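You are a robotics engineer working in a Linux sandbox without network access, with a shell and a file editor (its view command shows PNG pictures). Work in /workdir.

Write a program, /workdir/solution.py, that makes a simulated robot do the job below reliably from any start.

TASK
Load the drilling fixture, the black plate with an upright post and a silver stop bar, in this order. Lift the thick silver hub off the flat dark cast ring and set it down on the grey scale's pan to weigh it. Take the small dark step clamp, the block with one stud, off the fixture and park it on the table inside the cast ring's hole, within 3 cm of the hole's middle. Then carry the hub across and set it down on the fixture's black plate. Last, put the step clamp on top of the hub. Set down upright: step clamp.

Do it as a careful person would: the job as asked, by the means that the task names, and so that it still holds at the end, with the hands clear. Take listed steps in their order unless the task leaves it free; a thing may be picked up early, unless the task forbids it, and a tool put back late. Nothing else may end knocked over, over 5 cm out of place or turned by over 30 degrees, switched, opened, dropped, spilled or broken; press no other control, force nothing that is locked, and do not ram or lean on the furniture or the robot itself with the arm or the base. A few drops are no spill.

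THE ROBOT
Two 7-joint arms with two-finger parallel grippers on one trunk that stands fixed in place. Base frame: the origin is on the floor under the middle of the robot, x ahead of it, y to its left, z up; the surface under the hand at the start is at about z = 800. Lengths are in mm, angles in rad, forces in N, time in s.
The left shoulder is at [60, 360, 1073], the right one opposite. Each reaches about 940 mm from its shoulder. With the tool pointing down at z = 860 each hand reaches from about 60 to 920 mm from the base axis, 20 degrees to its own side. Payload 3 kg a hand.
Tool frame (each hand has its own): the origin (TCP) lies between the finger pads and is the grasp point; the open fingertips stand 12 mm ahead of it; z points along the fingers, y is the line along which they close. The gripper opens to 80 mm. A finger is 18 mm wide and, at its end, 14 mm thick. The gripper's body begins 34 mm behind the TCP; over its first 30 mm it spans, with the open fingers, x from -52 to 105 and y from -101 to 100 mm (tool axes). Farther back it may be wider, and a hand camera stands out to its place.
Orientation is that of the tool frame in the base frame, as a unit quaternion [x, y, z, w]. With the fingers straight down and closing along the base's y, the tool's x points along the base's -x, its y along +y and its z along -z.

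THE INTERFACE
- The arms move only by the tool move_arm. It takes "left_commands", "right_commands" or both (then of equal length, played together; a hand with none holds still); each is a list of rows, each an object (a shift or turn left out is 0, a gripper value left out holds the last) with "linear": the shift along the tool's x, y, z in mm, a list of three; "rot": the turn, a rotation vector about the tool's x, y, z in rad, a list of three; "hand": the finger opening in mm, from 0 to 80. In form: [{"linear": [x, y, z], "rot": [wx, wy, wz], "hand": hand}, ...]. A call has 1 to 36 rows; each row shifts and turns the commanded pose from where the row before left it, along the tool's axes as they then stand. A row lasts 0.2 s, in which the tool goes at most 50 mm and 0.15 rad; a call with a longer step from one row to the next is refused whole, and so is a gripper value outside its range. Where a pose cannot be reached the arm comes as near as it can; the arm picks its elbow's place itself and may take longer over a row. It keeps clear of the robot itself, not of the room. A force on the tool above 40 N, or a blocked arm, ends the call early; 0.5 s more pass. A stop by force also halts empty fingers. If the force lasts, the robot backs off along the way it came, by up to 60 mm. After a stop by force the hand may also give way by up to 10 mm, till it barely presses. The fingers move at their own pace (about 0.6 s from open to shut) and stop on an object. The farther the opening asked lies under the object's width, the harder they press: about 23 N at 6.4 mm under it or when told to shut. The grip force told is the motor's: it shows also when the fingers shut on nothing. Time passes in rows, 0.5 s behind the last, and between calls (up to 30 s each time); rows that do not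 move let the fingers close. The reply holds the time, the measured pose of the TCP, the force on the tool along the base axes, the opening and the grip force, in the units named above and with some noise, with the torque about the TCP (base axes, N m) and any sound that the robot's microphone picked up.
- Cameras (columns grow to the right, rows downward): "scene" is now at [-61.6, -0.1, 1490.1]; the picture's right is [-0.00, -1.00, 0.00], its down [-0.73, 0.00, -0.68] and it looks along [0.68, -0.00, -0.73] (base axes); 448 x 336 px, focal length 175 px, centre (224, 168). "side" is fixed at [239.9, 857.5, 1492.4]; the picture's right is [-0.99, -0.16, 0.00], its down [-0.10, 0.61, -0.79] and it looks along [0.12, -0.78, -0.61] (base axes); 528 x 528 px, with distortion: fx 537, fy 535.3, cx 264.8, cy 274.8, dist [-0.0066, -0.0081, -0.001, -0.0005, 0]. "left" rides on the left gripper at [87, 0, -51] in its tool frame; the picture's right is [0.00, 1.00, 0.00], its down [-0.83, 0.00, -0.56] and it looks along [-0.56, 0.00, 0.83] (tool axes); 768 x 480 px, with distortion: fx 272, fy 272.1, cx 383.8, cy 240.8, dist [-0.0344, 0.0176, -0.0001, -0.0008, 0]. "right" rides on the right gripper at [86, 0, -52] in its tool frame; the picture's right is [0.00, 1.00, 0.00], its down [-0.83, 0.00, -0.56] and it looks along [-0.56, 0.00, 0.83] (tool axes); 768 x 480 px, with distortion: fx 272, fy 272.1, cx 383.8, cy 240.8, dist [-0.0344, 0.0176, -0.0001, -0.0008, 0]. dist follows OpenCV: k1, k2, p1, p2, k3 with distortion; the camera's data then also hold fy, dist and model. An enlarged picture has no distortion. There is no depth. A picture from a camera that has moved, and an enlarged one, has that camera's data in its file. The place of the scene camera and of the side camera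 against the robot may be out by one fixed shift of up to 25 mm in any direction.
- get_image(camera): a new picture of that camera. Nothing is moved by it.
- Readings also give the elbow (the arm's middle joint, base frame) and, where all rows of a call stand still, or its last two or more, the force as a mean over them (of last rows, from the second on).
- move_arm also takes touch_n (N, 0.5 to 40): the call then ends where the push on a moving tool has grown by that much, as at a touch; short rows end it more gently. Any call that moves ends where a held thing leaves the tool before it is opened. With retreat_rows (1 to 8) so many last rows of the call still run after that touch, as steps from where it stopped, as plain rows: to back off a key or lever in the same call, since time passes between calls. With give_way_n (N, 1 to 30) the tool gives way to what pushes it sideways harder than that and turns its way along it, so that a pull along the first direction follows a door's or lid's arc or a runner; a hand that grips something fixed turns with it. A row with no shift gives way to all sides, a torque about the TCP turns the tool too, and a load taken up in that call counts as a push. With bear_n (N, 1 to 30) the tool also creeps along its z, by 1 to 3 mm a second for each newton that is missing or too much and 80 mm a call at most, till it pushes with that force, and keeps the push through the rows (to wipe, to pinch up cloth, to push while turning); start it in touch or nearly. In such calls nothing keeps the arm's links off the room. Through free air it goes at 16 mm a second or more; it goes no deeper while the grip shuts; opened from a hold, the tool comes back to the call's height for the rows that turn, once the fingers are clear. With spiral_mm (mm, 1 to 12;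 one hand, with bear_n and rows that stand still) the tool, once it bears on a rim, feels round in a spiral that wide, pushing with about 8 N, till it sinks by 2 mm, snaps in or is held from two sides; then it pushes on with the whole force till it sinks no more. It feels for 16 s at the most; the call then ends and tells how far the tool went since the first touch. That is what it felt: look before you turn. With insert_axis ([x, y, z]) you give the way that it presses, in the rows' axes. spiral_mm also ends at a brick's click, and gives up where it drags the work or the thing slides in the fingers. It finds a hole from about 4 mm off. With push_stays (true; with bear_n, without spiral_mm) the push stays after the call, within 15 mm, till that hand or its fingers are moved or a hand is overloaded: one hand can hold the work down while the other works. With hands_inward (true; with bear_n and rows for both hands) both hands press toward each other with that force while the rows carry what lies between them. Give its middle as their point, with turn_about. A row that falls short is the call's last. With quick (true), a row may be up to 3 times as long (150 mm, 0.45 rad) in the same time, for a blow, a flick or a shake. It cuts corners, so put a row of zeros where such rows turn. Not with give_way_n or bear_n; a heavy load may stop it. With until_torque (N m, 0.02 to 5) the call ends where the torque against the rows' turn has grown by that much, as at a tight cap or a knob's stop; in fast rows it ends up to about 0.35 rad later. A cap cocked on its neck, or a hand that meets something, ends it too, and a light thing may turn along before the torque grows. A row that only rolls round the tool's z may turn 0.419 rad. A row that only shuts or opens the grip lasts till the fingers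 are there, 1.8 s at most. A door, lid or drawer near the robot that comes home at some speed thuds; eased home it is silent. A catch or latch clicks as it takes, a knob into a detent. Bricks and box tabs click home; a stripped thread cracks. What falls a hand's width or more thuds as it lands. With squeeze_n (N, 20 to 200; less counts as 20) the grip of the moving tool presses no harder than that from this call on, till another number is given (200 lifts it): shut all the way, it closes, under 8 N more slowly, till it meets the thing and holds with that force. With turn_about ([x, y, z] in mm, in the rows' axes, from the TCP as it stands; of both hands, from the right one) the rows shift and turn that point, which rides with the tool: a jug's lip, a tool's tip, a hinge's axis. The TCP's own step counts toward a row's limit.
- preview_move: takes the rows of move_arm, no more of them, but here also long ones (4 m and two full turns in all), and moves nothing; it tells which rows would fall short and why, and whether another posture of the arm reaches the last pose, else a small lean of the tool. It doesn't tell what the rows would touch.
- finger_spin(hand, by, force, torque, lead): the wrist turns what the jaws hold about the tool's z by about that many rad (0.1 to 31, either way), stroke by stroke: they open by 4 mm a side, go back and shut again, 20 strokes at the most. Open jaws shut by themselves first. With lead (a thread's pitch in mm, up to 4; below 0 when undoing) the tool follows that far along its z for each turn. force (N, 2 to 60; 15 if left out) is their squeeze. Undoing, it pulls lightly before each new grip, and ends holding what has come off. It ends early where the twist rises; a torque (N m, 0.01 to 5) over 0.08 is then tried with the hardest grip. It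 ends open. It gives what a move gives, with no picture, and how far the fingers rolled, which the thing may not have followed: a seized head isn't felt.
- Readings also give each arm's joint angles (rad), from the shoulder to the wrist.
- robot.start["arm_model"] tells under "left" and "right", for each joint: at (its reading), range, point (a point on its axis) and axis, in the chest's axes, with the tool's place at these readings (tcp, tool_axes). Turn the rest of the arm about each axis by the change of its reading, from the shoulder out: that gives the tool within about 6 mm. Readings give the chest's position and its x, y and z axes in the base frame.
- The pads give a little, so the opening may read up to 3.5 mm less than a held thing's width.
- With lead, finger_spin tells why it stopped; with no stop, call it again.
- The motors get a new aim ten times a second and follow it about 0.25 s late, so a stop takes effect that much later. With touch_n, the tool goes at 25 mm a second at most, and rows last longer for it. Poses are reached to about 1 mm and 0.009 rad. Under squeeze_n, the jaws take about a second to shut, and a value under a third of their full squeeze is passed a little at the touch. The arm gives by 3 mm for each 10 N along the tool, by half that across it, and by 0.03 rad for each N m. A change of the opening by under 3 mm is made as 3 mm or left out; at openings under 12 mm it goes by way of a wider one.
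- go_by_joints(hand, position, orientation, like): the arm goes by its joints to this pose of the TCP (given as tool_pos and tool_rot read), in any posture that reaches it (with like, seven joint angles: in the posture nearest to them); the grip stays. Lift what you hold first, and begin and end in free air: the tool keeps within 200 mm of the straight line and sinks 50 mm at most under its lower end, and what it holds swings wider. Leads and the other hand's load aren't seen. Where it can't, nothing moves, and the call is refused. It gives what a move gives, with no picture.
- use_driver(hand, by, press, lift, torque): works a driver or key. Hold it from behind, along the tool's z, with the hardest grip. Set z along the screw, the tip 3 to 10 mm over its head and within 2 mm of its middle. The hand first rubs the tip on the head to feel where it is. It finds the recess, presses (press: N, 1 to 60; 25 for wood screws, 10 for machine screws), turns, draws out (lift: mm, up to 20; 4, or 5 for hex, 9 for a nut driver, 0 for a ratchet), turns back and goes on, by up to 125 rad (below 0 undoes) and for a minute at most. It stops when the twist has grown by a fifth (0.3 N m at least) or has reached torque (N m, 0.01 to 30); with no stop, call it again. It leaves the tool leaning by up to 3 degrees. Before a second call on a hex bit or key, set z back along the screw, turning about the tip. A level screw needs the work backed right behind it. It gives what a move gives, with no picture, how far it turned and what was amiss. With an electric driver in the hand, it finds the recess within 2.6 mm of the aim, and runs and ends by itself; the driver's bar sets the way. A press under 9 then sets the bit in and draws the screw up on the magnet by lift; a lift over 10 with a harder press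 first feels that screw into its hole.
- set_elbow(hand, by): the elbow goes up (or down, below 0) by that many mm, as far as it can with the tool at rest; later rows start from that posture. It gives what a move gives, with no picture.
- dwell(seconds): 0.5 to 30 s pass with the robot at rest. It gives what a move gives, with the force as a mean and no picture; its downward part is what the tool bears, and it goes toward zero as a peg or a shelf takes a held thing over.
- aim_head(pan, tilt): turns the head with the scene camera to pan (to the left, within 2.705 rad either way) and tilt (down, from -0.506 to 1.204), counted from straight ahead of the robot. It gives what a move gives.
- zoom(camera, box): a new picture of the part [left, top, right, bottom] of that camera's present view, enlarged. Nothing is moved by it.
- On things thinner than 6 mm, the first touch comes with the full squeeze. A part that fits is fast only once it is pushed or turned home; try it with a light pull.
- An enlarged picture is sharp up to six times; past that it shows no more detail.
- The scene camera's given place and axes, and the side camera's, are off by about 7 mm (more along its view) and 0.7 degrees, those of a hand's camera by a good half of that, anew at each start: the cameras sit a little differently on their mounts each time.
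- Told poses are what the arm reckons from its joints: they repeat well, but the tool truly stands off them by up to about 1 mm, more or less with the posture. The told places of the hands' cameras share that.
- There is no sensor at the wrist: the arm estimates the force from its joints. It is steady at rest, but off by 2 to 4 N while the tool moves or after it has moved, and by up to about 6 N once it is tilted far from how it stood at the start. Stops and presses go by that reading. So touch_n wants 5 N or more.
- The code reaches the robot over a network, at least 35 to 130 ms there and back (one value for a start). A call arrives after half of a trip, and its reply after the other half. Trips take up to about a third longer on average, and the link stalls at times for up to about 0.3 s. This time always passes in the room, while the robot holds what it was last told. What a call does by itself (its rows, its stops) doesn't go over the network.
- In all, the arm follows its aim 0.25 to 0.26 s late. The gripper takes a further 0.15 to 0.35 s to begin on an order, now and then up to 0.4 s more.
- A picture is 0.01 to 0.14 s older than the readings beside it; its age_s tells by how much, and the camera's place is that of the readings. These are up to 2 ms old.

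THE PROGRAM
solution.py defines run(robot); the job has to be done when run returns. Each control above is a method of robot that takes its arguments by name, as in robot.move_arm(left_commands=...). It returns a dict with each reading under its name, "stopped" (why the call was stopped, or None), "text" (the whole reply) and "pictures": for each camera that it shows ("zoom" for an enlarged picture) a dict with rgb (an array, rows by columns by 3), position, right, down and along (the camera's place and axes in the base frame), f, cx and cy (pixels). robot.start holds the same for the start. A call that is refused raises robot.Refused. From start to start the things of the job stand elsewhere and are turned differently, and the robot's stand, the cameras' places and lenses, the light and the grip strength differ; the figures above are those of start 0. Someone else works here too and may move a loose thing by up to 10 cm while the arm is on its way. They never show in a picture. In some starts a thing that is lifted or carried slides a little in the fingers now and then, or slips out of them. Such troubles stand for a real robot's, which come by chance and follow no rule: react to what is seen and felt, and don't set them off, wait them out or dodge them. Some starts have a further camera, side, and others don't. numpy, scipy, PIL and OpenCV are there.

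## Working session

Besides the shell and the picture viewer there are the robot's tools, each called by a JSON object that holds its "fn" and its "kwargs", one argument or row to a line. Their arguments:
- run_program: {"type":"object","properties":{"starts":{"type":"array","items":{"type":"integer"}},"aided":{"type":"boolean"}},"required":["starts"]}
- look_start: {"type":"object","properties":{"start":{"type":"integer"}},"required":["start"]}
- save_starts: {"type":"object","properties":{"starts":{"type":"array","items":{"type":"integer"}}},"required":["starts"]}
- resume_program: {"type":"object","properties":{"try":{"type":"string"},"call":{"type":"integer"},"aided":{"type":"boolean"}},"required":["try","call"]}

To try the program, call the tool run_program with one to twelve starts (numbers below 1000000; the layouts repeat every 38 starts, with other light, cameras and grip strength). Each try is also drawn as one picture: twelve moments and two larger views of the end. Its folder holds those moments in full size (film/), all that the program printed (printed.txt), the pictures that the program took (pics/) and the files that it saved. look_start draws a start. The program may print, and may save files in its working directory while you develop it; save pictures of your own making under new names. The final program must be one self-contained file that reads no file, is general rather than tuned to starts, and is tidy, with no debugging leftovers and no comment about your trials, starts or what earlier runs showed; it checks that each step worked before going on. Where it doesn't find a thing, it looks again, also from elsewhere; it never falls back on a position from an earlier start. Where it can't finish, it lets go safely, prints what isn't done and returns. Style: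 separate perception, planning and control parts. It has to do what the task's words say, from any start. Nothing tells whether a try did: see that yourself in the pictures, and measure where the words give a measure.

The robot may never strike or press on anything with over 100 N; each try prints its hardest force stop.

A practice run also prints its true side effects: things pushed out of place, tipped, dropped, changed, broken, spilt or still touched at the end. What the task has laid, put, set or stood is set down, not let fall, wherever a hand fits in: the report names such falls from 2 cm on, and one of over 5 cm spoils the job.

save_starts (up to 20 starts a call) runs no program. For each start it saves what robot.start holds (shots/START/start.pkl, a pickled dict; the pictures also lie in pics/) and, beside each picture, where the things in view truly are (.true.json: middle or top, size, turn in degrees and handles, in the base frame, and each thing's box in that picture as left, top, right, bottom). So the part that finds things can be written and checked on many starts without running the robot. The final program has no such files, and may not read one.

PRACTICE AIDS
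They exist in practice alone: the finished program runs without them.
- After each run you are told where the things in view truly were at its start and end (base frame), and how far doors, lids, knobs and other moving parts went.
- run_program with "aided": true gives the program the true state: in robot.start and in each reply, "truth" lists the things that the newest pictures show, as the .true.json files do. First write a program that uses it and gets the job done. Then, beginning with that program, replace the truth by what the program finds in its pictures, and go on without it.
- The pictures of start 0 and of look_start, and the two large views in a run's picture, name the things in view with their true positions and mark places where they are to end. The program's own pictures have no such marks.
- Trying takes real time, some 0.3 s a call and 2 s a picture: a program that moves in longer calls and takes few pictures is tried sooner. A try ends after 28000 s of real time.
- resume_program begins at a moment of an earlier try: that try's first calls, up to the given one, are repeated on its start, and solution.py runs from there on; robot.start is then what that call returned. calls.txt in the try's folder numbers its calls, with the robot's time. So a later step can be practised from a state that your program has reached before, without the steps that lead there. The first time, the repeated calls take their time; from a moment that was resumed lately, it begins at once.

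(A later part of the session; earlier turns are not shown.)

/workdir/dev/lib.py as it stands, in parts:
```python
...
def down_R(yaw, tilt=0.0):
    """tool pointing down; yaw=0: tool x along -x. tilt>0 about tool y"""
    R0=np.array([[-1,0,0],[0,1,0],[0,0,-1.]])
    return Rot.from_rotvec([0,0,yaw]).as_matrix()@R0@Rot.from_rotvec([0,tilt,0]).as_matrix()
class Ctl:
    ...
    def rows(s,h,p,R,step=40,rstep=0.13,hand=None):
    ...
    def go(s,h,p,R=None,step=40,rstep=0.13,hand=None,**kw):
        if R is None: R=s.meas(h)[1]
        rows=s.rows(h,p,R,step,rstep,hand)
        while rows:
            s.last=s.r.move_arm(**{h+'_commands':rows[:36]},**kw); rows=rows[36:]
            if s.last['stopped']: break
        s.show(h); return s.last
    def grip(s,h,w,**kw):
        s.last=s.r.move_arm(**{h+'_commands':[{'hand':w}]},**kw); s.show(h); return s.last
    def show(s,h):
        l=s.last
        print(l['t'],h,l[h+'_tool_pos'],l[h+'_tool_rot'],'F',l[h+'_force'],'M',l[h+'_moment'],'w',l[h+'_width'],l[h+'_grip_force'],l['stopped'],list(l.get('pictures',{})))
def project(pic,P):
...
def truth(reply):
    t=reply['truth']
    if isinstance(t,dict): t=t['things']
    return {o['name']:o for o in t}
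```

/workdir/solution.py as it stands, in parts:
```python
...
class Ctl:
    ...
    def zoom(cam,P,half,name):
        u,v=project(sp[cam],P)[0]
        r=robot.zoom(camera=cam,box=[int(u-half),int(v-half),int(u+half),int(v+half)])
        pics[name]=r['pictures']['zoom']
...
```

{"fn": "run_program", "kwargs": {
  "starts": [0],
  "aided": true
}}

```text
start 0: the program ran to its end; ended at 134 s after 84 calls; force stops 1, the hardest at 40 N; side effects: none; picture: runs/004_start0/film.png
truly, at the start (base frame, mm): aluminium hub middle [508.0, -255.0, 846.0], turned 90.0 degrees; parts scale pan top [460.0, 205.0, 818.0], turned 90.0 degrees; step clamp middle [408.0, -55.0, 850.0], turned 90.0 degrees; long wooden table top [600.0, -25.0, 800.0], turned 90.0 degrees; drilling fixture middle [398.0, -25.0, 870.0], turned 90.0 degrees; parts scale tare button middle [564.0, 260.0, 819.0], slid to -0.0 (shut 0.0, open 2.0); parts scale middle [478.0, 205.0, 809.0], turned 90.0 degrees; cast ring blank middle [508.0, -255.0, 808.0], turned 90.0 degrees; spare chuck jaw middle [708.0, -25.0, 820.0], turned 90.0 degrees
truly, at the end (base frame, mm): aluminium hub middle [511.0, -252.0, 846.0], turned 90.0 degrees; parts scale pan top [460.0, 205.0, 818.0], turned 90.0 degrees; step clamp middle [408.0, -55.0, 850.0], turned 90.0 degrees; long wooden table top [600.0, -25.0, 800.0], turned 90.0 degrees; drilling fixture middle [398.0, -25.0, 870.0], turned 90.0 degrees; cast ring blank middle [508.0, -255.0, 808.0], turned 90.0 degrees; spare chuck jaw middle [708.0, -25.0, 820.0], turned 90.0 degrees; parts scale tare button middle [564.0, 260.0, 819.0], slid to -0.0 (shut 0.0, open 2.0); parts scale middle [478.0, 205.0, 809.0], turned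 90.0 degrees
truly, parts that move: parts scale tare button slides from 0 (shut) to 2 (open) mm: -0 at the start, -0 to -0 on the way, -0 at the end
 [-0.001, 1.0, 0.001, 0.002] F [0.3, 0.4, -26.0] M [-0.05, 0.02, 0.02] w 33.0 0.1 None []
     HUB [511.0, -253.0, 848.0] 0 [817.0, 879.0]
107.6 right [510.1, -252.0, 880.7] [-0.001, 1.0, -0.002, 0.002] F [-0.3, 0.5, 0.4] M [0.03, -0.05, 0.0] w 15.1 0.0 None []
108.3 right [510.6, -253.2, 919.9] [-0.001, 1.0, 0.002, 0.001] F [0.6, 0.2, -0.8] M [0.01, 0.1, 0.05] w 15.1 0.1 None []
     HUB [511.0, -253.0, 846.0] 0 [816.0, 876.0]
DEEP
109.9 right [510.6, -307.4, 919.9] [0.002, 1.0, 0.002, -0.004] F [0.1, -0.3, -1.2] M [-0.01, 0.12, 0.07] w 69.7 0.3 None []
113.4 right [511.6, -307.0, 846.0] [0.0, 1.0, -0.002, 0.004] F [0.1, -0.2, 0.1] M [-0.1, 0.02, 0.1] w 69.7 0.0 None []
115.3 right [511.3, -306.8, 846.1] [-0.006, 1.0, 0.0, 0.003] F [-1.1, -1.6, 0.7] M [0.18, 0.03, 0.23] w 47.3 22.2 None []
116.9 right [511.3, -306.8, 846.1] [-0.006, 1.0, -0.001, 0.003] F [-1.1, -1.9, 0.2] M [0.55, 0.03, 0.43] w 47.3 22.7 None []
117.8 right [510.3, -307.0, 846.8] [-0.001, 1.0, -0.001, -0.003] F [-2.3, 1.7, -14.8] M [-0.27, -0.07, 0.29] w 47.3 22.8 None []
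119.4 right [510.8, -307.0, 847.1] [-0.003, 1.0, -0.002, -0.003] F [-2.9, 1.8, -14.8] M [-0.23, -0.02, 0.41] w 47.3 22.5 None []
     HUB [511.0, -253.0, 846.0] 0 [816.0, 877.0]
120.9 right [512.1, -307.1, 857.7] [0.004, 1.0, -0.01, 0.001] F [-1.2, 1.8, -19.0] M [-0.53, -0.03, 0.15] w 47.9 22.9 None []
122.4 right [512.1, -307.2, 857.6] [0.004, 1.0, -0.01, 0.001] F [-1.0, 1.9, -18.9] M [-0.55, -0.02, 0.14] w 47.9 22.8 None []
     HUB [513.0, -253.0, 851.0] 4 [815.0, 887.0]
123.7 right [510.8, -307.2, 865.6] [0.003, 1.0, 0.001, 0.0] F [1.1, 1.6, -19.2] M [-0.7, 0.08, -0.04] w 49.3 22.6 None []
125.3 right [510.9, -307.3, 865.5] [0.003, 1.0, 0.001, 0.0] F [0.9, 1.7, -19.2] M [-0.64, 0.09, 0.01] w 49.0 23.3 None []
     HUB [511.0, -254.0, 854.0] 6 [815.0, 892.0]
126.8 right [511.9, -307.3, 876.5] [0.001, 1.0, 0.001, 0.0] F [1.3, 10.8, -21.9] M [-0.28, 0.04, 0.11] w 49.8 21.5 None []
128.4 right [511.8, -307.4, 876.4] [-0.001, 1.0, 0.001, 0.0] F [0.1, -1.3, -17.8] M [-0.72, -0.04, 0.01] w 49.8 22.9 None []
     HUB [512.0, -255.0, 855.0] 7 [815.0, 896.0]
130.7 right [511.5, -306.5, 864.2] [-0.001, 1.0, 0.004, 0.003] F [-6.6, -3.2, 7.0] M [-0.33, -0.01, 0.19] w 47.3 22.5 None []
132.3 right [511.8, -306.5, 864.5] [-0.001, 1.0, 0.003, 0.003] F [-1.1, 1.1, 1.4] M [-0.21, -0.05, 0.14] w 70.3 0.1 None []
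133.7 right [510.6, -307.7, 995.5] [0.003, 1.0, 0.008, -0.001] F [-0.9, -0.2, -0.5] M [0.02, -0.08, -0.1] w 70.3 0.1 None []
```

```bash
cd /workdir; head -62 runs/004_start0/printed.txt | cut -c1-260; python3 -c "
import pickle
p=pickle.load(open('runs/004_start0/ex2.pkl','rb'))
from PIL import Image
W=Image.new('RGB',(1590,1060))
for i,(k,v) in enumerate(p.items()):
    print(k,v['rgb'].shape); W.paste(Image.fromarray(v['rgb']),(530*(i%3),530*(i//3)))
W.save('m1.png')
"
```

```text
2.3 left [399.4, 399.7, 1149.2] [0.001, 1.0, -0.002, 0.001] F [1.5, -2.0, 2.9] M [0.16, 0.0, -0.04] w 80.1 0.1 None []
4.1 right [506.7, -254.9, 949.9] [0.002, 1.0, -0.002, 0.002] F [0.1, -1.2, 0.5] M [0.06, -0.04, 0.03] w 14.6 0.0 None []
INNER 3
     HUB [508.0, -255.0, 846.0] 0 [816.0, 876.0]
5.3 right [508.7, -254.8, 900.2] [-0.002, 1.0, 0.003, -0.003] F [0.1, -0.8, 0.5] M [0.02, -0.02, 0.05] w 14.6 0.0 None []
6.9 right [507.8, -255.1, 872.9] [-0.002, 1.0, -0.001, 0.002] F [0.3, -0.1, 0.4] M [0.0, 0.07, 0.12] w 14.6 0.1 None []
12.5 right [507.8, -254.9, 873.0] [-0.002, 1.0, -0.001, 0.002] F [0.4, 0.1, 0.3] M [-0.01, 0.08, 0.12] w 33.0 0.0 None []
14.1 right [507.8, -254.9, 873.0] [-0.002, 1.0, -0.001, 0.002] F [0.3, 0.1, 0.6] M [-0.03, 0.07, 0.12] w 33.0 0.1 None []
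16.3 right [507.6, -255.4, 873.1] [0.003, 1.0, -0.001, -0.001] F [1.6, -0.5, -22.1] M [0.06, 0.13, 0.1] w 33.0 0.1 None []
17.9 right [508.0, -255.5, 873.1] [0.003, 1.0, -0.001, -0.002] F [0.3, 1.2, -18.9] M [-0.09, 0.01, 0.08] w 33.0 0.1 None []
     HUB [508.0, -256.0, 846.0] 0 [816.0, 876.0]
20.1 right [507.3, -255.4, 883.1] [-0.003, 1.0, 0.002, -0.002] F [0.1, -1.5, -25.1] M [0.18, 0.13, 0.05] w 33.0 0.0 None []
21.7 right [507.4, -255.2, 883.4] [-0.003, 1.0, 0.002, 0.002] F [0.0, -2.0, -24.6] M [0.22, 0.07, 0.07] w 33.0 0.0 None []
     HUB [508.0, -255.0, 856.0] 0 [825.0, 887.0]
24.2 right [508.0, -254.6, 893.2] [0.002, 1.0, -0.001, -0.002] F [-0.3, -0.8, -24.5] M [0.0, -0.01, 0.04] w 33.0 0.1 None []
25.7 right [507.8, -254.4, 893.1] [0.002, 1.0, 0.0, -0.003] F [0.1, -0.8, -24.4] M [0.0, -0.02, 0.0] w 33.0 0.0 None []
     HUB [508.0, -254.0, 866.0] 0 [836.0, 896.0]
34.4 right [507.9, -254.7, 892.4] [0.001, 1.0, 0.001, -0.003] F [0.7, -0.5, -24.8] M [0.02, 0.1, -0.11] w 33.0 0.0 None []
     HUB [508.0, -255.0, 865.0] 0 [834.0, 896.0]
38.5 right [508.5, -254.3, 873.2] [0.0, 1.0, -0.001, 0.002] F [1.6, 0.0, -4.8] M [-0.08, -0.06, -0.05] w 33.0 0.0 None []
40.0 right [508.6, -254.2, 874.4] [0.0, 1.0, 0.0, 0.003] F [-0.9, 0.8, 0.3] M [-0.11, -0.08, 0.0] w 14.8 0.0 None []
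41.0 right [507.5, -255.3, 920.0] [0.0, 1.0, 0.001, -0.001] F [0.2, -0.4, 0.0] M [-0.06, -0.01, -0.03] w 14.8 0.0 None []
INNER 10
     HUB [509.0, -254.0, 846.0] 0 [816.0, 876.0]
42.0 right [509.3, -253.8, 900.4] [0.0, 1.0, -0.005, 0.001] F [0.8, -0.3, 1.2] M [-0.09, 0.06, 0.05] w 14.8 0.1 None []
43.9 right [508.7, -253.2, 865.9] [0.0, 1.0, 0.0, 0.001] F [0.1, -0.1, 0.8] M [-0.05, -0.07, 0.11] w 14.8 0.1 None []
50.3 right [508.7, -253.6, 866.7] [0.0, 1.0, 0.004, -0.001] F [-0.2, -0.1, 2.9] M [0.07, -0.08, 0.06] w 26.3 0.0 None []
51.8 right [508.7, -253.6, 866.7] [0.0, 1.0, 0.004, 0.0] F [-0.4, -0.1, 3.0] M [0.02, -0.1, 0.08] w 26.3 0.1 None []
53.5 right [508.6, -253.7, 870.5] [0.001, 1.0, 0.001, 0.0] F [0.3, 0.4, -2.6] M [0.05, -0.08, 0.06] w 33.0 0.1 None []
55.1 right [508.6, -253.7, 870.5] [0.001, 1.0, 0.001, 0.0] F [0.1, 0.6, -2.8] M [-0.11, -0.1, 0.04] w 33.0 0.0 None []
     HUB [509.0, -254.0, 846.0] 0 [816.0, 876.0]
56.9 right [508.3, -253.8, 872.0] [0.0, 1.0, -0.001, -0.002] F [-0.8, -0.1, -24.8] M [-0.01, -0.13, 0.07] w 32.8 0.1 None []
58.4 right [508.3, -254.2, 872.3] [0.0, 1.0, -0.002, -0.003] F [-0.7, -0.6, -24.2] M [0.03, -0.1, 0.02] w 33.0 0.1 None []
     HUB [508.0, -255.0, 848.0] 0 [817.0, 878.0]
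60.8 right [508.7, -253.1, 886.4] [-0.001, 1.0, -0.001, 0.003] F [-0.4, -0.1, -24.0] M [0.06, 0.1, 0.07] w 33.0 0.0 None []
62.4 right [509.4, -253.3, 886.1] [-0.001, 1.0, 0.001, 0.003] F [-0.1, -1.0, -24.8] M [0.12, 0.08, 0.08] w 33.0 0.0 None []
     HUB [509.0, -254.0, 862.0] 1 [831.0, 893.0]
71.0 right [509.3, -253.0, 886.3] [-0.002, 1.0, 0.0, 0.002] F [0.4, 0.4, -25.6] M [0.05, 0.02, 0.1] w 33.0 0.1 None []
     HUB [510.0, -253.0, 862.0] 1 [831.0, 893.0]
73.8 right [509.9, -253.0, 870.6] [0.001, 1.0, 0.0, -0.001] F [0.8, -0.3, -1.2] M [-0.05, 0.0, 0.01] w 33.0 0.1 None []
75.2 right [509.5, -252.8, 870.6] [0.001, 1.0, 0.001, -0.001] F [-0.5, 0.9, 0.9] M [-0.12, -0.04, -0.04] w 14.6 0.2 None []
76.2 right [508.9, -253.5, 920.6] [0.0, 1.0, -0.004, 0.001] F [1.8, 0.1, -0.7] M [0.02, 0.14, 0.05] w 14.6 0.1 None []
INNER 18
     HUB [510.0, -253.0, 846.0] 0 [816.0, 876.0]
77.0 right [509.5, -254.1, 899.4] [0.001, 1.0, 0.001, 0.0] F [0.5, 0.2, 0.2] M [-0.03, 0.07, -0.03] w 14.6 0.1 None []
79.5 right [510.3, -252.4, 858.3] [0.0, 1.0, 0.002, 0.001] F [-0.6, -0.2, 1.5] M [-0.06, 0.05, 0.01] w 14.6 0.0 stopped in row 5 (right hand): the force on the tool passed its limit at 40 N (the readings are from after the stop); the commanded pose is now the 
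86.2 right [510.1, -252.5, 860.0] [0.001, 1.0, 0.002, 0.002] F [-0.7, -0.5, 4.7] M [0.06, 0.13, -0.01] w 18.2 0.1 None []
87.7 right [510.1, -252.6, 860.0] [0.001, 1.0, 0.002, 0.003] F [-0.8, -0.5, 4.8] M [-0.22, 0.09, -0.04] w 18.2 0.0 None []
89.3 right [510.0, -252.9, 864.7] [0.001, 1.0, 0.0, -0.002] F [0.7, -0.8, 1.5] M [0.02, 0.15, -0.04] w 24.1 0.1 None []
90.8 right [510.0, -252.9, 864.7] [0.001, 1.0, 0.0, -0.002] F [0.2, -1.0, 2.3] M [0.0, 0.11, -0.02] w 24.1 0.0 None []
     HUB [510.0, -253.0, 846.0] 0 [816.0, 876.0]
92.1 right [510.2, -252.1, 870.6] [0.0, 1.0, 0.0, -0.002] F [1.4, -0.8, -3.1] M [-0.02, 0.15, 0.37] w 32.8 0.1 None []
93.7 right [510.2, -252.1, 870.6] [0.0, 1.0, 0.0, -0.002] F [0.6, -0.1, -3.8] M [-0.02, 0.07, 0.08] w 33.0 0.0 None []
     HUB [510.0, -252.0, 846.0] 0 [816.0, 876.0]
95.7 right [510.8, -252.7, 873.0] [0.0, 1.0, 0.001, 0.002] F [1.3, 0.0, -25.3] M [-0.13, 0.02, 0.05] w 33.0 0.0 None []
97.3 right [510.6, -252.8, 873.4] [0.0, 1.0, 0.001, 0.002] F [-0.1, 0.6, -25.1] M [-0.16, 0.01, 0.08] w 33.0 0.0 None []
     HUB [511.0, -253.0, 849.0] 1 [818.0, 880.0]
105.9 right [510.8, -252.6, 872.5] [-0.001, 1.0, 0.001, 0.002] F [0.3, 0.4, -26.0] M [-0.05, 0.02, 0.02] w 33.0 0.1 None []
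     HUB [511.0, -253.0, 848.0] 0 [817.0, 879.0]
107.6 right [510.1, -252.0, 880.7] [-0.001, 1.0, -0.002, 0.002] F [-0.3, 0.5, 0.4] M [0.03, -0.05, 0.0] w 15.1 0.0 None []
108.3 right [510.6, -253.2, 919.9] [-0.001, 1.0, 0.002, 0.001] F [0.6, 0.2, -0.8] M [0.01, 0.1, 0.05] w 15.1 0.1 None []
     HUB [511.0, -253.0, 846.0] 0 [816.0, 876.0]
fing (336, 448, 3)
fing2 (528, 528, 3)
in3 (336, 448, 3)
in10 (336, 448, 3)
in18 (336, 448, 3)
deep (336, 448, 3)
```

View /workdir/m1.png

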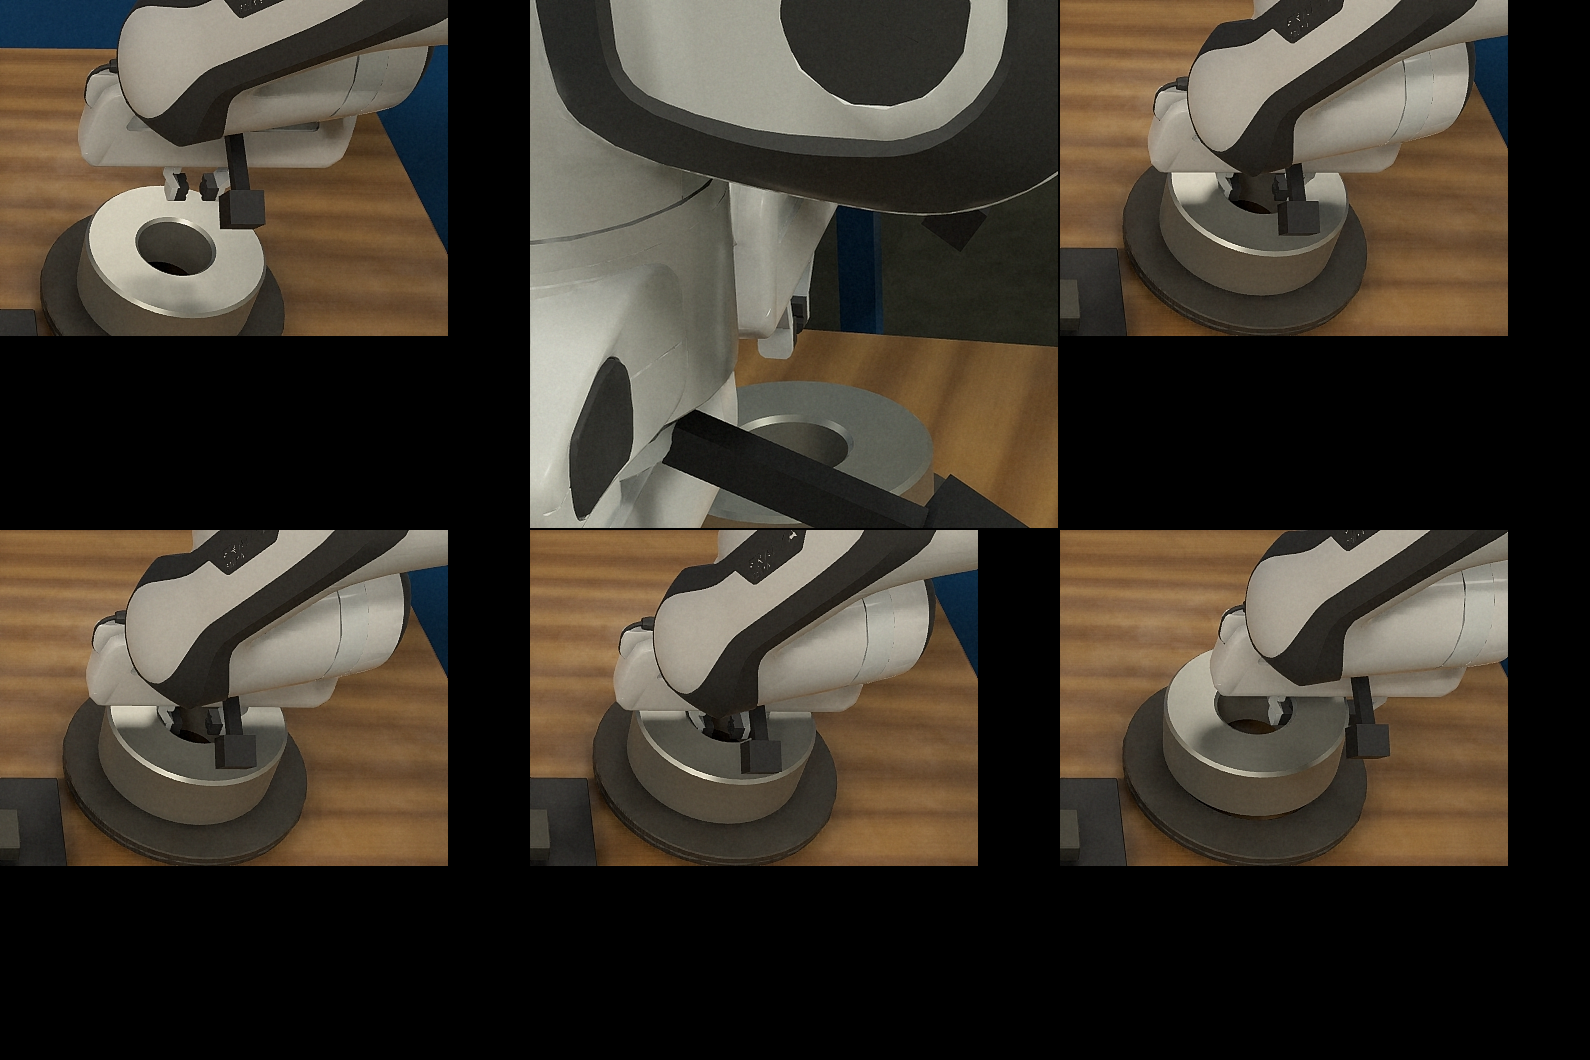

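```bash
cd /workdir; cat > dev/ex3.py <<'E'
def run(robot):
    c=Ctl(robot)
    T=truth(robot.start)
    H=np.array(T['aluminium hub']['centre'])
    sp=robot.start['pictures']
    pics={}
    def hub():
        r=robot.get_image(camera='scene'); o=truth(r)['aluminium hub']; print('     HUB',o['centre'],o['tilt'],o['foot_top_z']); return np.array(o['centre'])
    R=down_R(0)
    c.go('left',[300,560,1150],R)
    c.go('right',[H[0],H[1],950],R,hand=10)
    for tgt in ([600,100,890],[600,200,890],[600,230,890],[600,260,890],[600,400,890]):
        r=robot.preview_move(right_commands=c.rows('right',tgt,R))
        print(tgt,{k:v for k,v in r.items() if k!='text'},r['text'])
    c.go('right',[H[0],H[1],872],R,step=20,touch_n=10)
    c.grip('right',80)
    print(c.last['text'])
    pics['hold0']=robot.get_image(camera='right')['pictures']['right']
    c.go('right',[H[0],H[1],900],R,step=5)
    hub()
    pics['hold1']=robot.get_image(camera='right')['pictures']['right']
    for a in (10,20,30,45):
        c.last=robot.move_arm(right_commands=[{'linear':[0,0,-a]},{},{},{'linear':[0,0,a]},{},{}]); c.show('right'); hub()
    c.go('right',[H[0],H[1],860],R,step=3,touch_n=8); print(c.last['text']); hub()
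    c.last=robot.dwell(seconds=1);c.show('right')
    c.grip('right',10)
    c.go('right',[H[0],H[1],950],R)
    pics['pre']=robot.get_image(camera='right')['pictures']['right']
    # hand's shape
    c.go('right',[480,-150,1100],down_R(np.pi/2),hand=60)
    r=robot.zoom(camera='scene',box=[210,70,310,145]);pics['h1']=r['pictures']['zoom']
    pics['sc']=robot.get_image(camera='scene')['pictures']['scene']
    c.go('left',[480,250,1100],down_R(np.pi/2,-0.9))
    pics['h2']=robot.get_image(camera='left')['pictures']['left']
    u,v=project(pics['h2'],[480,-150,1170])[0]
    pics['h3']=robot.zoom(camera='left',box=[int(u-130),int(v-90),int(u+130),int(v+90)])['pictures']['zoom']
    c.go('right',[480,-150,1100],down_R(0))
    pics['h4']=robot.zoom(camera='left',box=[int(u-130),int(v-90),int(u+130),int(v+90)])['pictures']['zoom']
    pickle.dump(pics,open('ex3.pkl','wb'))
E
cat dev/lib.py dev/ex3.py > solution.py
```

```text
(no output)
```

{"fn": "run_program", "kwargs": {
  "starts": [0],
  "aided": true
}}

```text
start 0: the program ran to its end; ended at 56 s after 35 calls; force stops 0; side effects: none; picture: runs/005_start0/film.png
truly, at the start (base frame, mm): aluminium hub middle [508.0, -255.0, 846.0], turned 90.0 degrees; parts scale pan top [460.0, 205.0, 818.0], turned 90.0 degrees; step clamp middle [408.0, -55.0, 850.0], turned 90.0 degrees; long wooden table top [600.0, -25.0, 800.0], turned 90.0 degrees; drilling fixture middle [398.0, -25.0, 870.0], turned 90.0 degrees; parts scale tare button middle [564.0, 260.0, 819.0], slid to -0.0 (shut 0.0, open 2.0); parts scale middle [478.0, 205.0, 809.0], turned 90.0 degrees; cast ring blank middle [508.0, -255.0, 808.0], turned 90.0 degrees; spare chuck jaw middle [708.0, -25.0, 820.0], turned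 90.0 degrees
truly, at the end (base frame, mm): aluminium hub middle [510.0, -255.0, 846.0], turned 90.0 degrees; parts scale pan top [460.0, 205.0, 818.0], turned 90.0 degrees; step clamp middle [408.0, -55.0, 850.0], turned 90.0 degrees; long wooden table top [600.0, -25.0, 800.0], turned 90.0 degrees; drilling fixture middle [398.0, -25.0, 870.0], turned 90.0 degrees; parts scale middle [478.0, 205.0, 809.0], turned 90.0 degrees; parts scale tare button middle [564.0, 260.0, 819.0], slid to -0.0 (shut 0.0, open 2.0); cast ring blank middle [508.0, -255.0, 808.0], turned 90.0 degrees; spare chuck jaw middle [708.0, -25.0, 820.0], turned 90.0 degrees
truly, parts that move: parts scale tare button slides from 0 (shut) to 2 (open) mm: -0 at the start, -0 to -0 on the way, -0 at the end
892.3] [0.002, 1.0, 0.001, 0.0] F [-2.1, 0.1, -25.4] M [-0.15, -0.16, 0.03] w 32.8 0.0 None []
     HUB [508.0, -256.0, 866.0] 0 [836.0, 897.0]
27.4 right [508.2, -255.2, 892.3] [0.001, 1.0, 0.0, -0.001] F [0.0, -0.4, -24.7] M [-0.03, 0.05, -0.03] w 32.8 0.1 None []
     HUB [508.0, -256.0, 866.0] 1 [835.0, 898.0]
32.2 right [507.8, -255.7, 892.3] [0.0, 1.0, 0.001, 0.001] F [0.5, -0.5, -23.9] M [0.04, 0.19, -0.04] w 32.8 0.0 None []
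     HUB [508.0, -256.0, 866.0] 2 [833.0, 898.0]
35.0 right [507.9, -255.5, 891.8] [0.0, 1.0, 0.0, -0.002] F [0.3, 0.2, -25.1] M [-0.05, 0.12, -0.08] w 32.8 0.0 None []
     HUB [509.0, -255.0, 866.0] 2 [833.0, 899.0]
37.4 right [508.3, -255.2, 892.0] [0.0, 1.0, 0.001, -0.001] F [1.5, -0.3, -24.5] M [-0.02, 0.16, 0.01] w 32.8 0.0 None []
     HUB [509.0, -255.0, 866.0] 2 [832.0, 899.0]
41.1 right [510.0, -255.2, 872.5] [0.0, 1.0, 0.001, -0.001] F [-1.2, -1.8, 6.2] M [0.05, 0.19, 0.03] w 33.0 0.0 None []
t: 41.1
left_tool_pos: [300.9, 559.0, 1150.3]
left_tool_rot: [0.0, 1.0, 0.0, 0.001]
left_force: [1.2, -0.7, 1.1]
left_moment: [0.03, 0.08, 0.0]
left_width: 80.1
left_grip_force: 0.0
left_joint angles: [-0.072, -0.904, -0.454, 2.552, -0.354, 1.449, -0.319]
left_elbow: [-144.1, 381.1, 1326.9]
right_tool_pos: [510.0, -255.2, 872.5]
right_tool_rot: [0.0, 1.0, 0.001, -0.001]
right_force: [-1.2, -1.8, 6.2]
right_moment: [0.05, 0.19, 0.03]
right_width: 33.0
right_grip_force: 0.0
right_joint angles: [0.056, 0.117, 0.168, 2.527, -0.038, 0.499, 0.257]
right_elbow: [177.0, -340.0, 1376.8]
right joints allow a turn about the tool's z of: [1.745, -4.014]
chest position: [0.0, 0.1, 1072.9]
chest axes: [[1.0, 0.0, 0.0001], [0.0, 1.0, 0.0], [-0.0001, 0.0, 1.0]]
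head pan, tilt: [-0.002, 0.819]
     HUB [510.0, -255.0, 846.0] 0 [816.0, 876.0]
42.8 right [510.0, -255.2, 872.5] [0.0, 1.0, 0.0, 0.0] F [-1.0, -2.0, 6.2] M [0.13, 0.23, 0.07] w 33.0 0.0 None []
44.1 right [508.5, -254.6, 867.9] [0.0, 1.0, -0.001, 0.0] F [0.2, 0.3, 0.6] M [-0.14, 0.0, 0.0] w 9.8 0.0 None []
45.3 right [507.3, -254.7, 950.5] [0.0, 1.0, -0.001, 0.0] F [0.7, 0.2, -0.4] M [0.04, 0.06, -0.04] w 9.8 0.1 None []
48.6 right [480.6, -150.4, 1100.0] [-0.707, 0.707, 0.001, 0.0] F [1.0, 0.0, 0.1] M [-0.11, 0.16, 0.04] w 60.2 0.0 None []
52.1 left [480.2, 251.0, 1099.8] [0.637, -0.636, -0.308, -0.307] F [-0.4, -2.1, 2.8] M [-0.17, 0.15, -0.05] w 80.1 0.0 None []
55.4 right [480.3, -150.5, 1099.8] [0.002, 1.0, 0.001, 0.002] F [-0.8, -0.3, 0.0] M [0.02, -0.13, 0.0] w 60.2 0.1 None []
```

```bash
cd /workdir; grep -v -E '^(left|right|chest|head|t:)' runs/005_start0/printed.txt | head -24 | cut -c1-900; python3 -c "
import pickle
p=pickle.load(open('runs/005_start0/ex3.pkl','rb'))
from PIL import Image
W=Image.new('RGB',(1540,1450))
for i,k in enumerate(['hold1','pre','h1','h2','h3','h4']):
    W.paste(Image.fromarray(p[k]['rgb']),(770*(i%2),483*(i//2)))
W.save('m1.png')
"
```

```text
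4.0 left [301.1, 559.0, 1150.3] [0.0, 1.0, 0.0, 0.001] F [1.0, -1.0, 1.7] M [0.14, 0.1, -0.06] w 80.1 0.0 None []
5.8 right [507.6, -254.8, 950.5] [0.002, 1.0, -0.002, -0.002] F [-0.4, -0.9, -0.6] M [-0.06, -0.06, 0.03] w 9.5 0.0 None []
[600, 100, 890] {'stopped': None, 'every row is in reach': '', 'truth': [{'name': 'aluminium hub', 'centre': [508.0, -255.0, 846.0], 'size': [156.0, 156.0, 60.0], 'yaw': 90.0, 'tilt': 0, 'foot_top_z': [816.0, 876.0]}, {'name': 'parts scale pan', 'top': [460.0, 205.0, 818.0], 'size': [146.0, 140.0], 'yaw': 90.0}, {'name': 'step clamp', 'centre': [408.0, -55.0, 850.0], 'size': [80.0, 40.0, 50.0], 'yaw': 90.0, 'tilt': 0, 'foot_top_z': [825.0, 875.0]}, {'name': 'long wooden table', 'top': [600.0, -25.0, 800.0], 'size': [990.0, 540.0], 'yaw': 90.0}, {'name': 'drilling fixture', 'centre': [398.0, -25.0, 870.0], 'size': [220.0, 160.0, 140.0], 'yaw': 90.0, 'tilt': 0, 'foot_top_z': [800.0, 940.0]}, {'name': 'cast ring blank', 'centre': [508.0, -255.0, 808.0], 'size': [220.0, 220.0, 16.0], 'yaw': 90.0, 'tilt': 0, 'foot_top_z': [800.0, 816.0], 'handles': [[419.0, -255.0, 808.0], [508.0, -165.0, 808
[600, 200, 890] {'stopped': None, 'every row is in reach': '', 'truth': [{'name': 'aluminium hub', 'centre': [508.0, -255.0, 846.0], 'size': [156.0, 156.0, 60.0], 'yaw': 90.0, 'tilt': 0, 'foot_top_z': [816.0, 876.0]}, {'name': 'parts scale pan', 'top': [460.0, 205.0, 818.0], 'size': [146.0, 140.0], 'yaw': 90.0}, {'name': 'step clamp', 'centre': [408.0, -55.0, 850.0], 'size': [80.0, 40.0, 50.0], 'yaw': 90.0, 'tilt': 0, 'foot_top_z': [825.0, 875.0]}, {'name': 'long wooden table', 'top': [600.0, -25.0, 800.0], 'size': [990.0, 540.0], 'yaw': 90.0}, {'name': 'drilling fixture', 'centre': [398.0, -25.0, 870.0], 'size': [220.0, 160.0, 140.0], 'yaw': 90.0, 'tilt':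 0, 'foot_top_z': [800.0, 940.0]}, {'name': 'cast ring blank', 'centre': [508.0, -255.0, 808.0], 'size': [220.0, 220.0, 16.0], 'yaw': 90.0, 'tilt': 0, 'foot_top_z': [800.0, 816.0], 'handles': [[419.0, -255.0, 808.0], [508.0, -165.0, 808
[600, 230, 890] {'stopped': None, 'every row is in reach': '', 'truth': [{'name': 'aluminium hub', 'centre': [508.0, -255.0, 846.0], 'size': [156.0, 156.0, 60.0], 'yaw': 90.0, 'tilt': 0, 'foot_top_z': [816.0, 876.0]}, {'name': 'parts scale pan', 'top': [460.0, 205.0, 818.0], 'size': [146.0, 140.0], 'yaw': 90.0}, {'name': 'step clamp', 'centre': [408.0, -55.0, 850.0], 'size': [80.0, 40.0, 50.0], 'yaw': 90.0, 'tilt': 0, 'foot_top_z': [825.0, 875.0]}, {'name': 'long wooden table', 'top': [600.0, -25.0, 800.0], 'size': [990.0, 540.0], 'yaw': 90.0}, {'name': 'drilling fixture', 'centre': [398.0, -25.0, 870.0], 'size': [220.0, 160.0, 140.0], 'yaw': 90.0, 'tilt': 0, 'foot_top_z': [800.0, 940.0]}, {'name': 'cast ring blank', 'centre': [508.0, -255.0, 808.0], 'size': [220.0, 220.0, 16.0], 'yaw': 90.0, 'tilt': 0, 'foot_top_z': [800.0, 816.0], 'handles': [[419.0, -255.0, 808.0], [508.0, -165.0, 808
[600, 260, 890] {'stopped': None, 'right hand would fall short': 'row 14 (row 14: the arm is stretched; short by 16.0 mm and 0.0 rad; no clear posture reaches the last pose from here; it does with the tool turned by [0.524, 0.0, 0.0] rad about the base axes)', 'truth': [{'name': 'aluminium hub', 'centre': [508.0, -255.0, 846.0], 'size': [156.0, 156.0, 60.0], 'yaw': 90.0, 'tilt': 0, 'foot_top_z': [816.0, 876.0]}, {'name': 'parts scale pan', 'top': [460.0, 205.0, 818.0], 'size': [146.0, 140.0], 'yaw': 90.0}, {'name': 'step clamp', 'centre': [408.0, -55.0, 850.0], 'size': [80.0, 40.0, 50.0], 'yaw': 90.0, 'tilt': 0, 'foot_top_z': [825.0, 875.0]}, {'name': 'long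 wooden table', 'top': [600.0, -25.0, 800.0], 'size': [990.0, 540.0], 'yaw': 90.0}, {'name': 'drilling fixture', 'centre': [398.0, -25.0, 870.0], 'size': [220.0, 160.0, 140.0], 'yaw': 90.0, 'tilt': 0, 'foot_top_z': [800.0, 940.0]}, {'n
[600, 400, 890] {'stopped': None, 'right hand would fall short': 'row 14, 15, 16, 17 (row 14: the arm is stretched; short by 27.0 mm and 0.0 rad; no clear posture reaches the last pose from here)', 'truth': [{'name': 'aluminium hub', 'centre': [508.0, -255.0, 846.0], 'size': [156.0, 156.0, 60.0], 'yaw': 90.0, 'tilt': 0, 'foot_top_z': [816.0, 876.0]}, {'name': 'parts scale pan', 'top': [460.0, 205.0, 818.0], 'size': [146.0, 140.0], 'yaw': 90.0}, {'name': 'step clamp', 'centre': [408.0, -55.0, 850.0], 'size': [80.0, 40.0, 50.0], 'yaw': 90.0, 'tilt': 0, 'foot_top_z': [825.0, 875.0]}, {'name': 'long wooden table', 'top': [600.0, -25.0, 800.0], 'size': [990.0, 540.0], 'yaw': 90.0}, {'name': 'drilling fixture', 'centre': [398.0, -25.0, 870.0], 'size': [220.0, 160.0, 140.0], 'yaw': 90.0, 'tilt': 0, 'foot_top_z': [800.0, 940.0]}, {'name': 'cast ring blank', 'centre': [508.0, -255.0, 808.0], 'siz
9.8 right [508.6, -255.0, 871.5] [-0.003, 1.0, 0.003, 0.002] F [-0.6, 0.9, 0.2] M [-0.28, -0.15, 0.07] w 9.5 0.0 None []
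15.4 right [508.5, -254.8, 871.7] [-0.003, 1.0, 0.003, 0.002] F [-0.8, 1.0, 0.1] M [-0.3, -0.16, 0.08] w 32.8 0.1 None []
18.5 right [507.7, -255.3, 892.3] [0.002, 1.0, 0.001, 0.0] F [-2.1, 0.1, -25.4] M [-0.15, -0.16, 0.03] w 32.8 0.0 None []
     HUB [508.0, -256.0, 866.0] 0 [836.0, 897.0]
27.4 right [508.2, -255.2, 892.3] [0.001, 1.0, 0.0, -0.001] F [0.0, -0.4, -24.7] M [-0.03, 0.05, -0.03] w 32.8 0.1 None []
     HUB [508.0, -256.0, 866.0] 1 [835.0, 898.0]
32.2 right [507.8, -255.7, 892.3] [0.0, 1.0, 0.001, 0.001] F [0.5, -0.5, -23.9] M [0.04, 0.19, -0.04] w 32.8 0.0 None []
     HUB [508.0, -256.0, 866.0] 2 [833.0, 898.0]
35.0 right [507.9, -255.5, 891.8] [0.0, 1.0, 0.0, -0.002] F [0.3, 0.2, -25.1] M [-0.05, 0.12, -0.08] w 32.8 0.0 None []
     HUB [509.0, -255.0, 866.0] 2 [833.0, 899.0]
37.4 right [508.3, -255.2, 892.0] [0.0, 1.0, 0.001, -0.001] F [1.5, -0.3, -24.5] M [-0.02, 0.16, 0.01] w 32.8 0.0 None []
     HUB [509.0, -255.0, 866.0] 2 [832.0, 899.0]
41.1 right [510.0, -255.2, 872.5] [0.0, 1.0, 0.001, -0.001] F [-1.2, -1.8, 6.2] M [0.05, 0.19, 0.03] w 33.0 0.0 None []
     HUB [510.0, -255.0, 846.0] 0 [816.0, 876.0]
42.8 right [510.0, -255.2, 872.5] [0.0, 1.0, 0.0, 0.0] F [-1.0, -2.0, 6.2] M [0.13, 0.23, 0.07] w 33.0 0.0 None []
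44.1 right [508.5, -254.6, 867.9] [0.0, 1.0, -0.001, 0.0] F [0.2, 0.3, 0.6] M [-0.14, 0.0, 0.0] w 9.8 0.0 None []
45.3 right [507.3, -254.7, 950.5] [0.0, 1.0, -0.001, 0.0] F [0.7, 0.2, -0.4] M [0.04, 0.06, -0.04] w 9.8 0.1 None []
```

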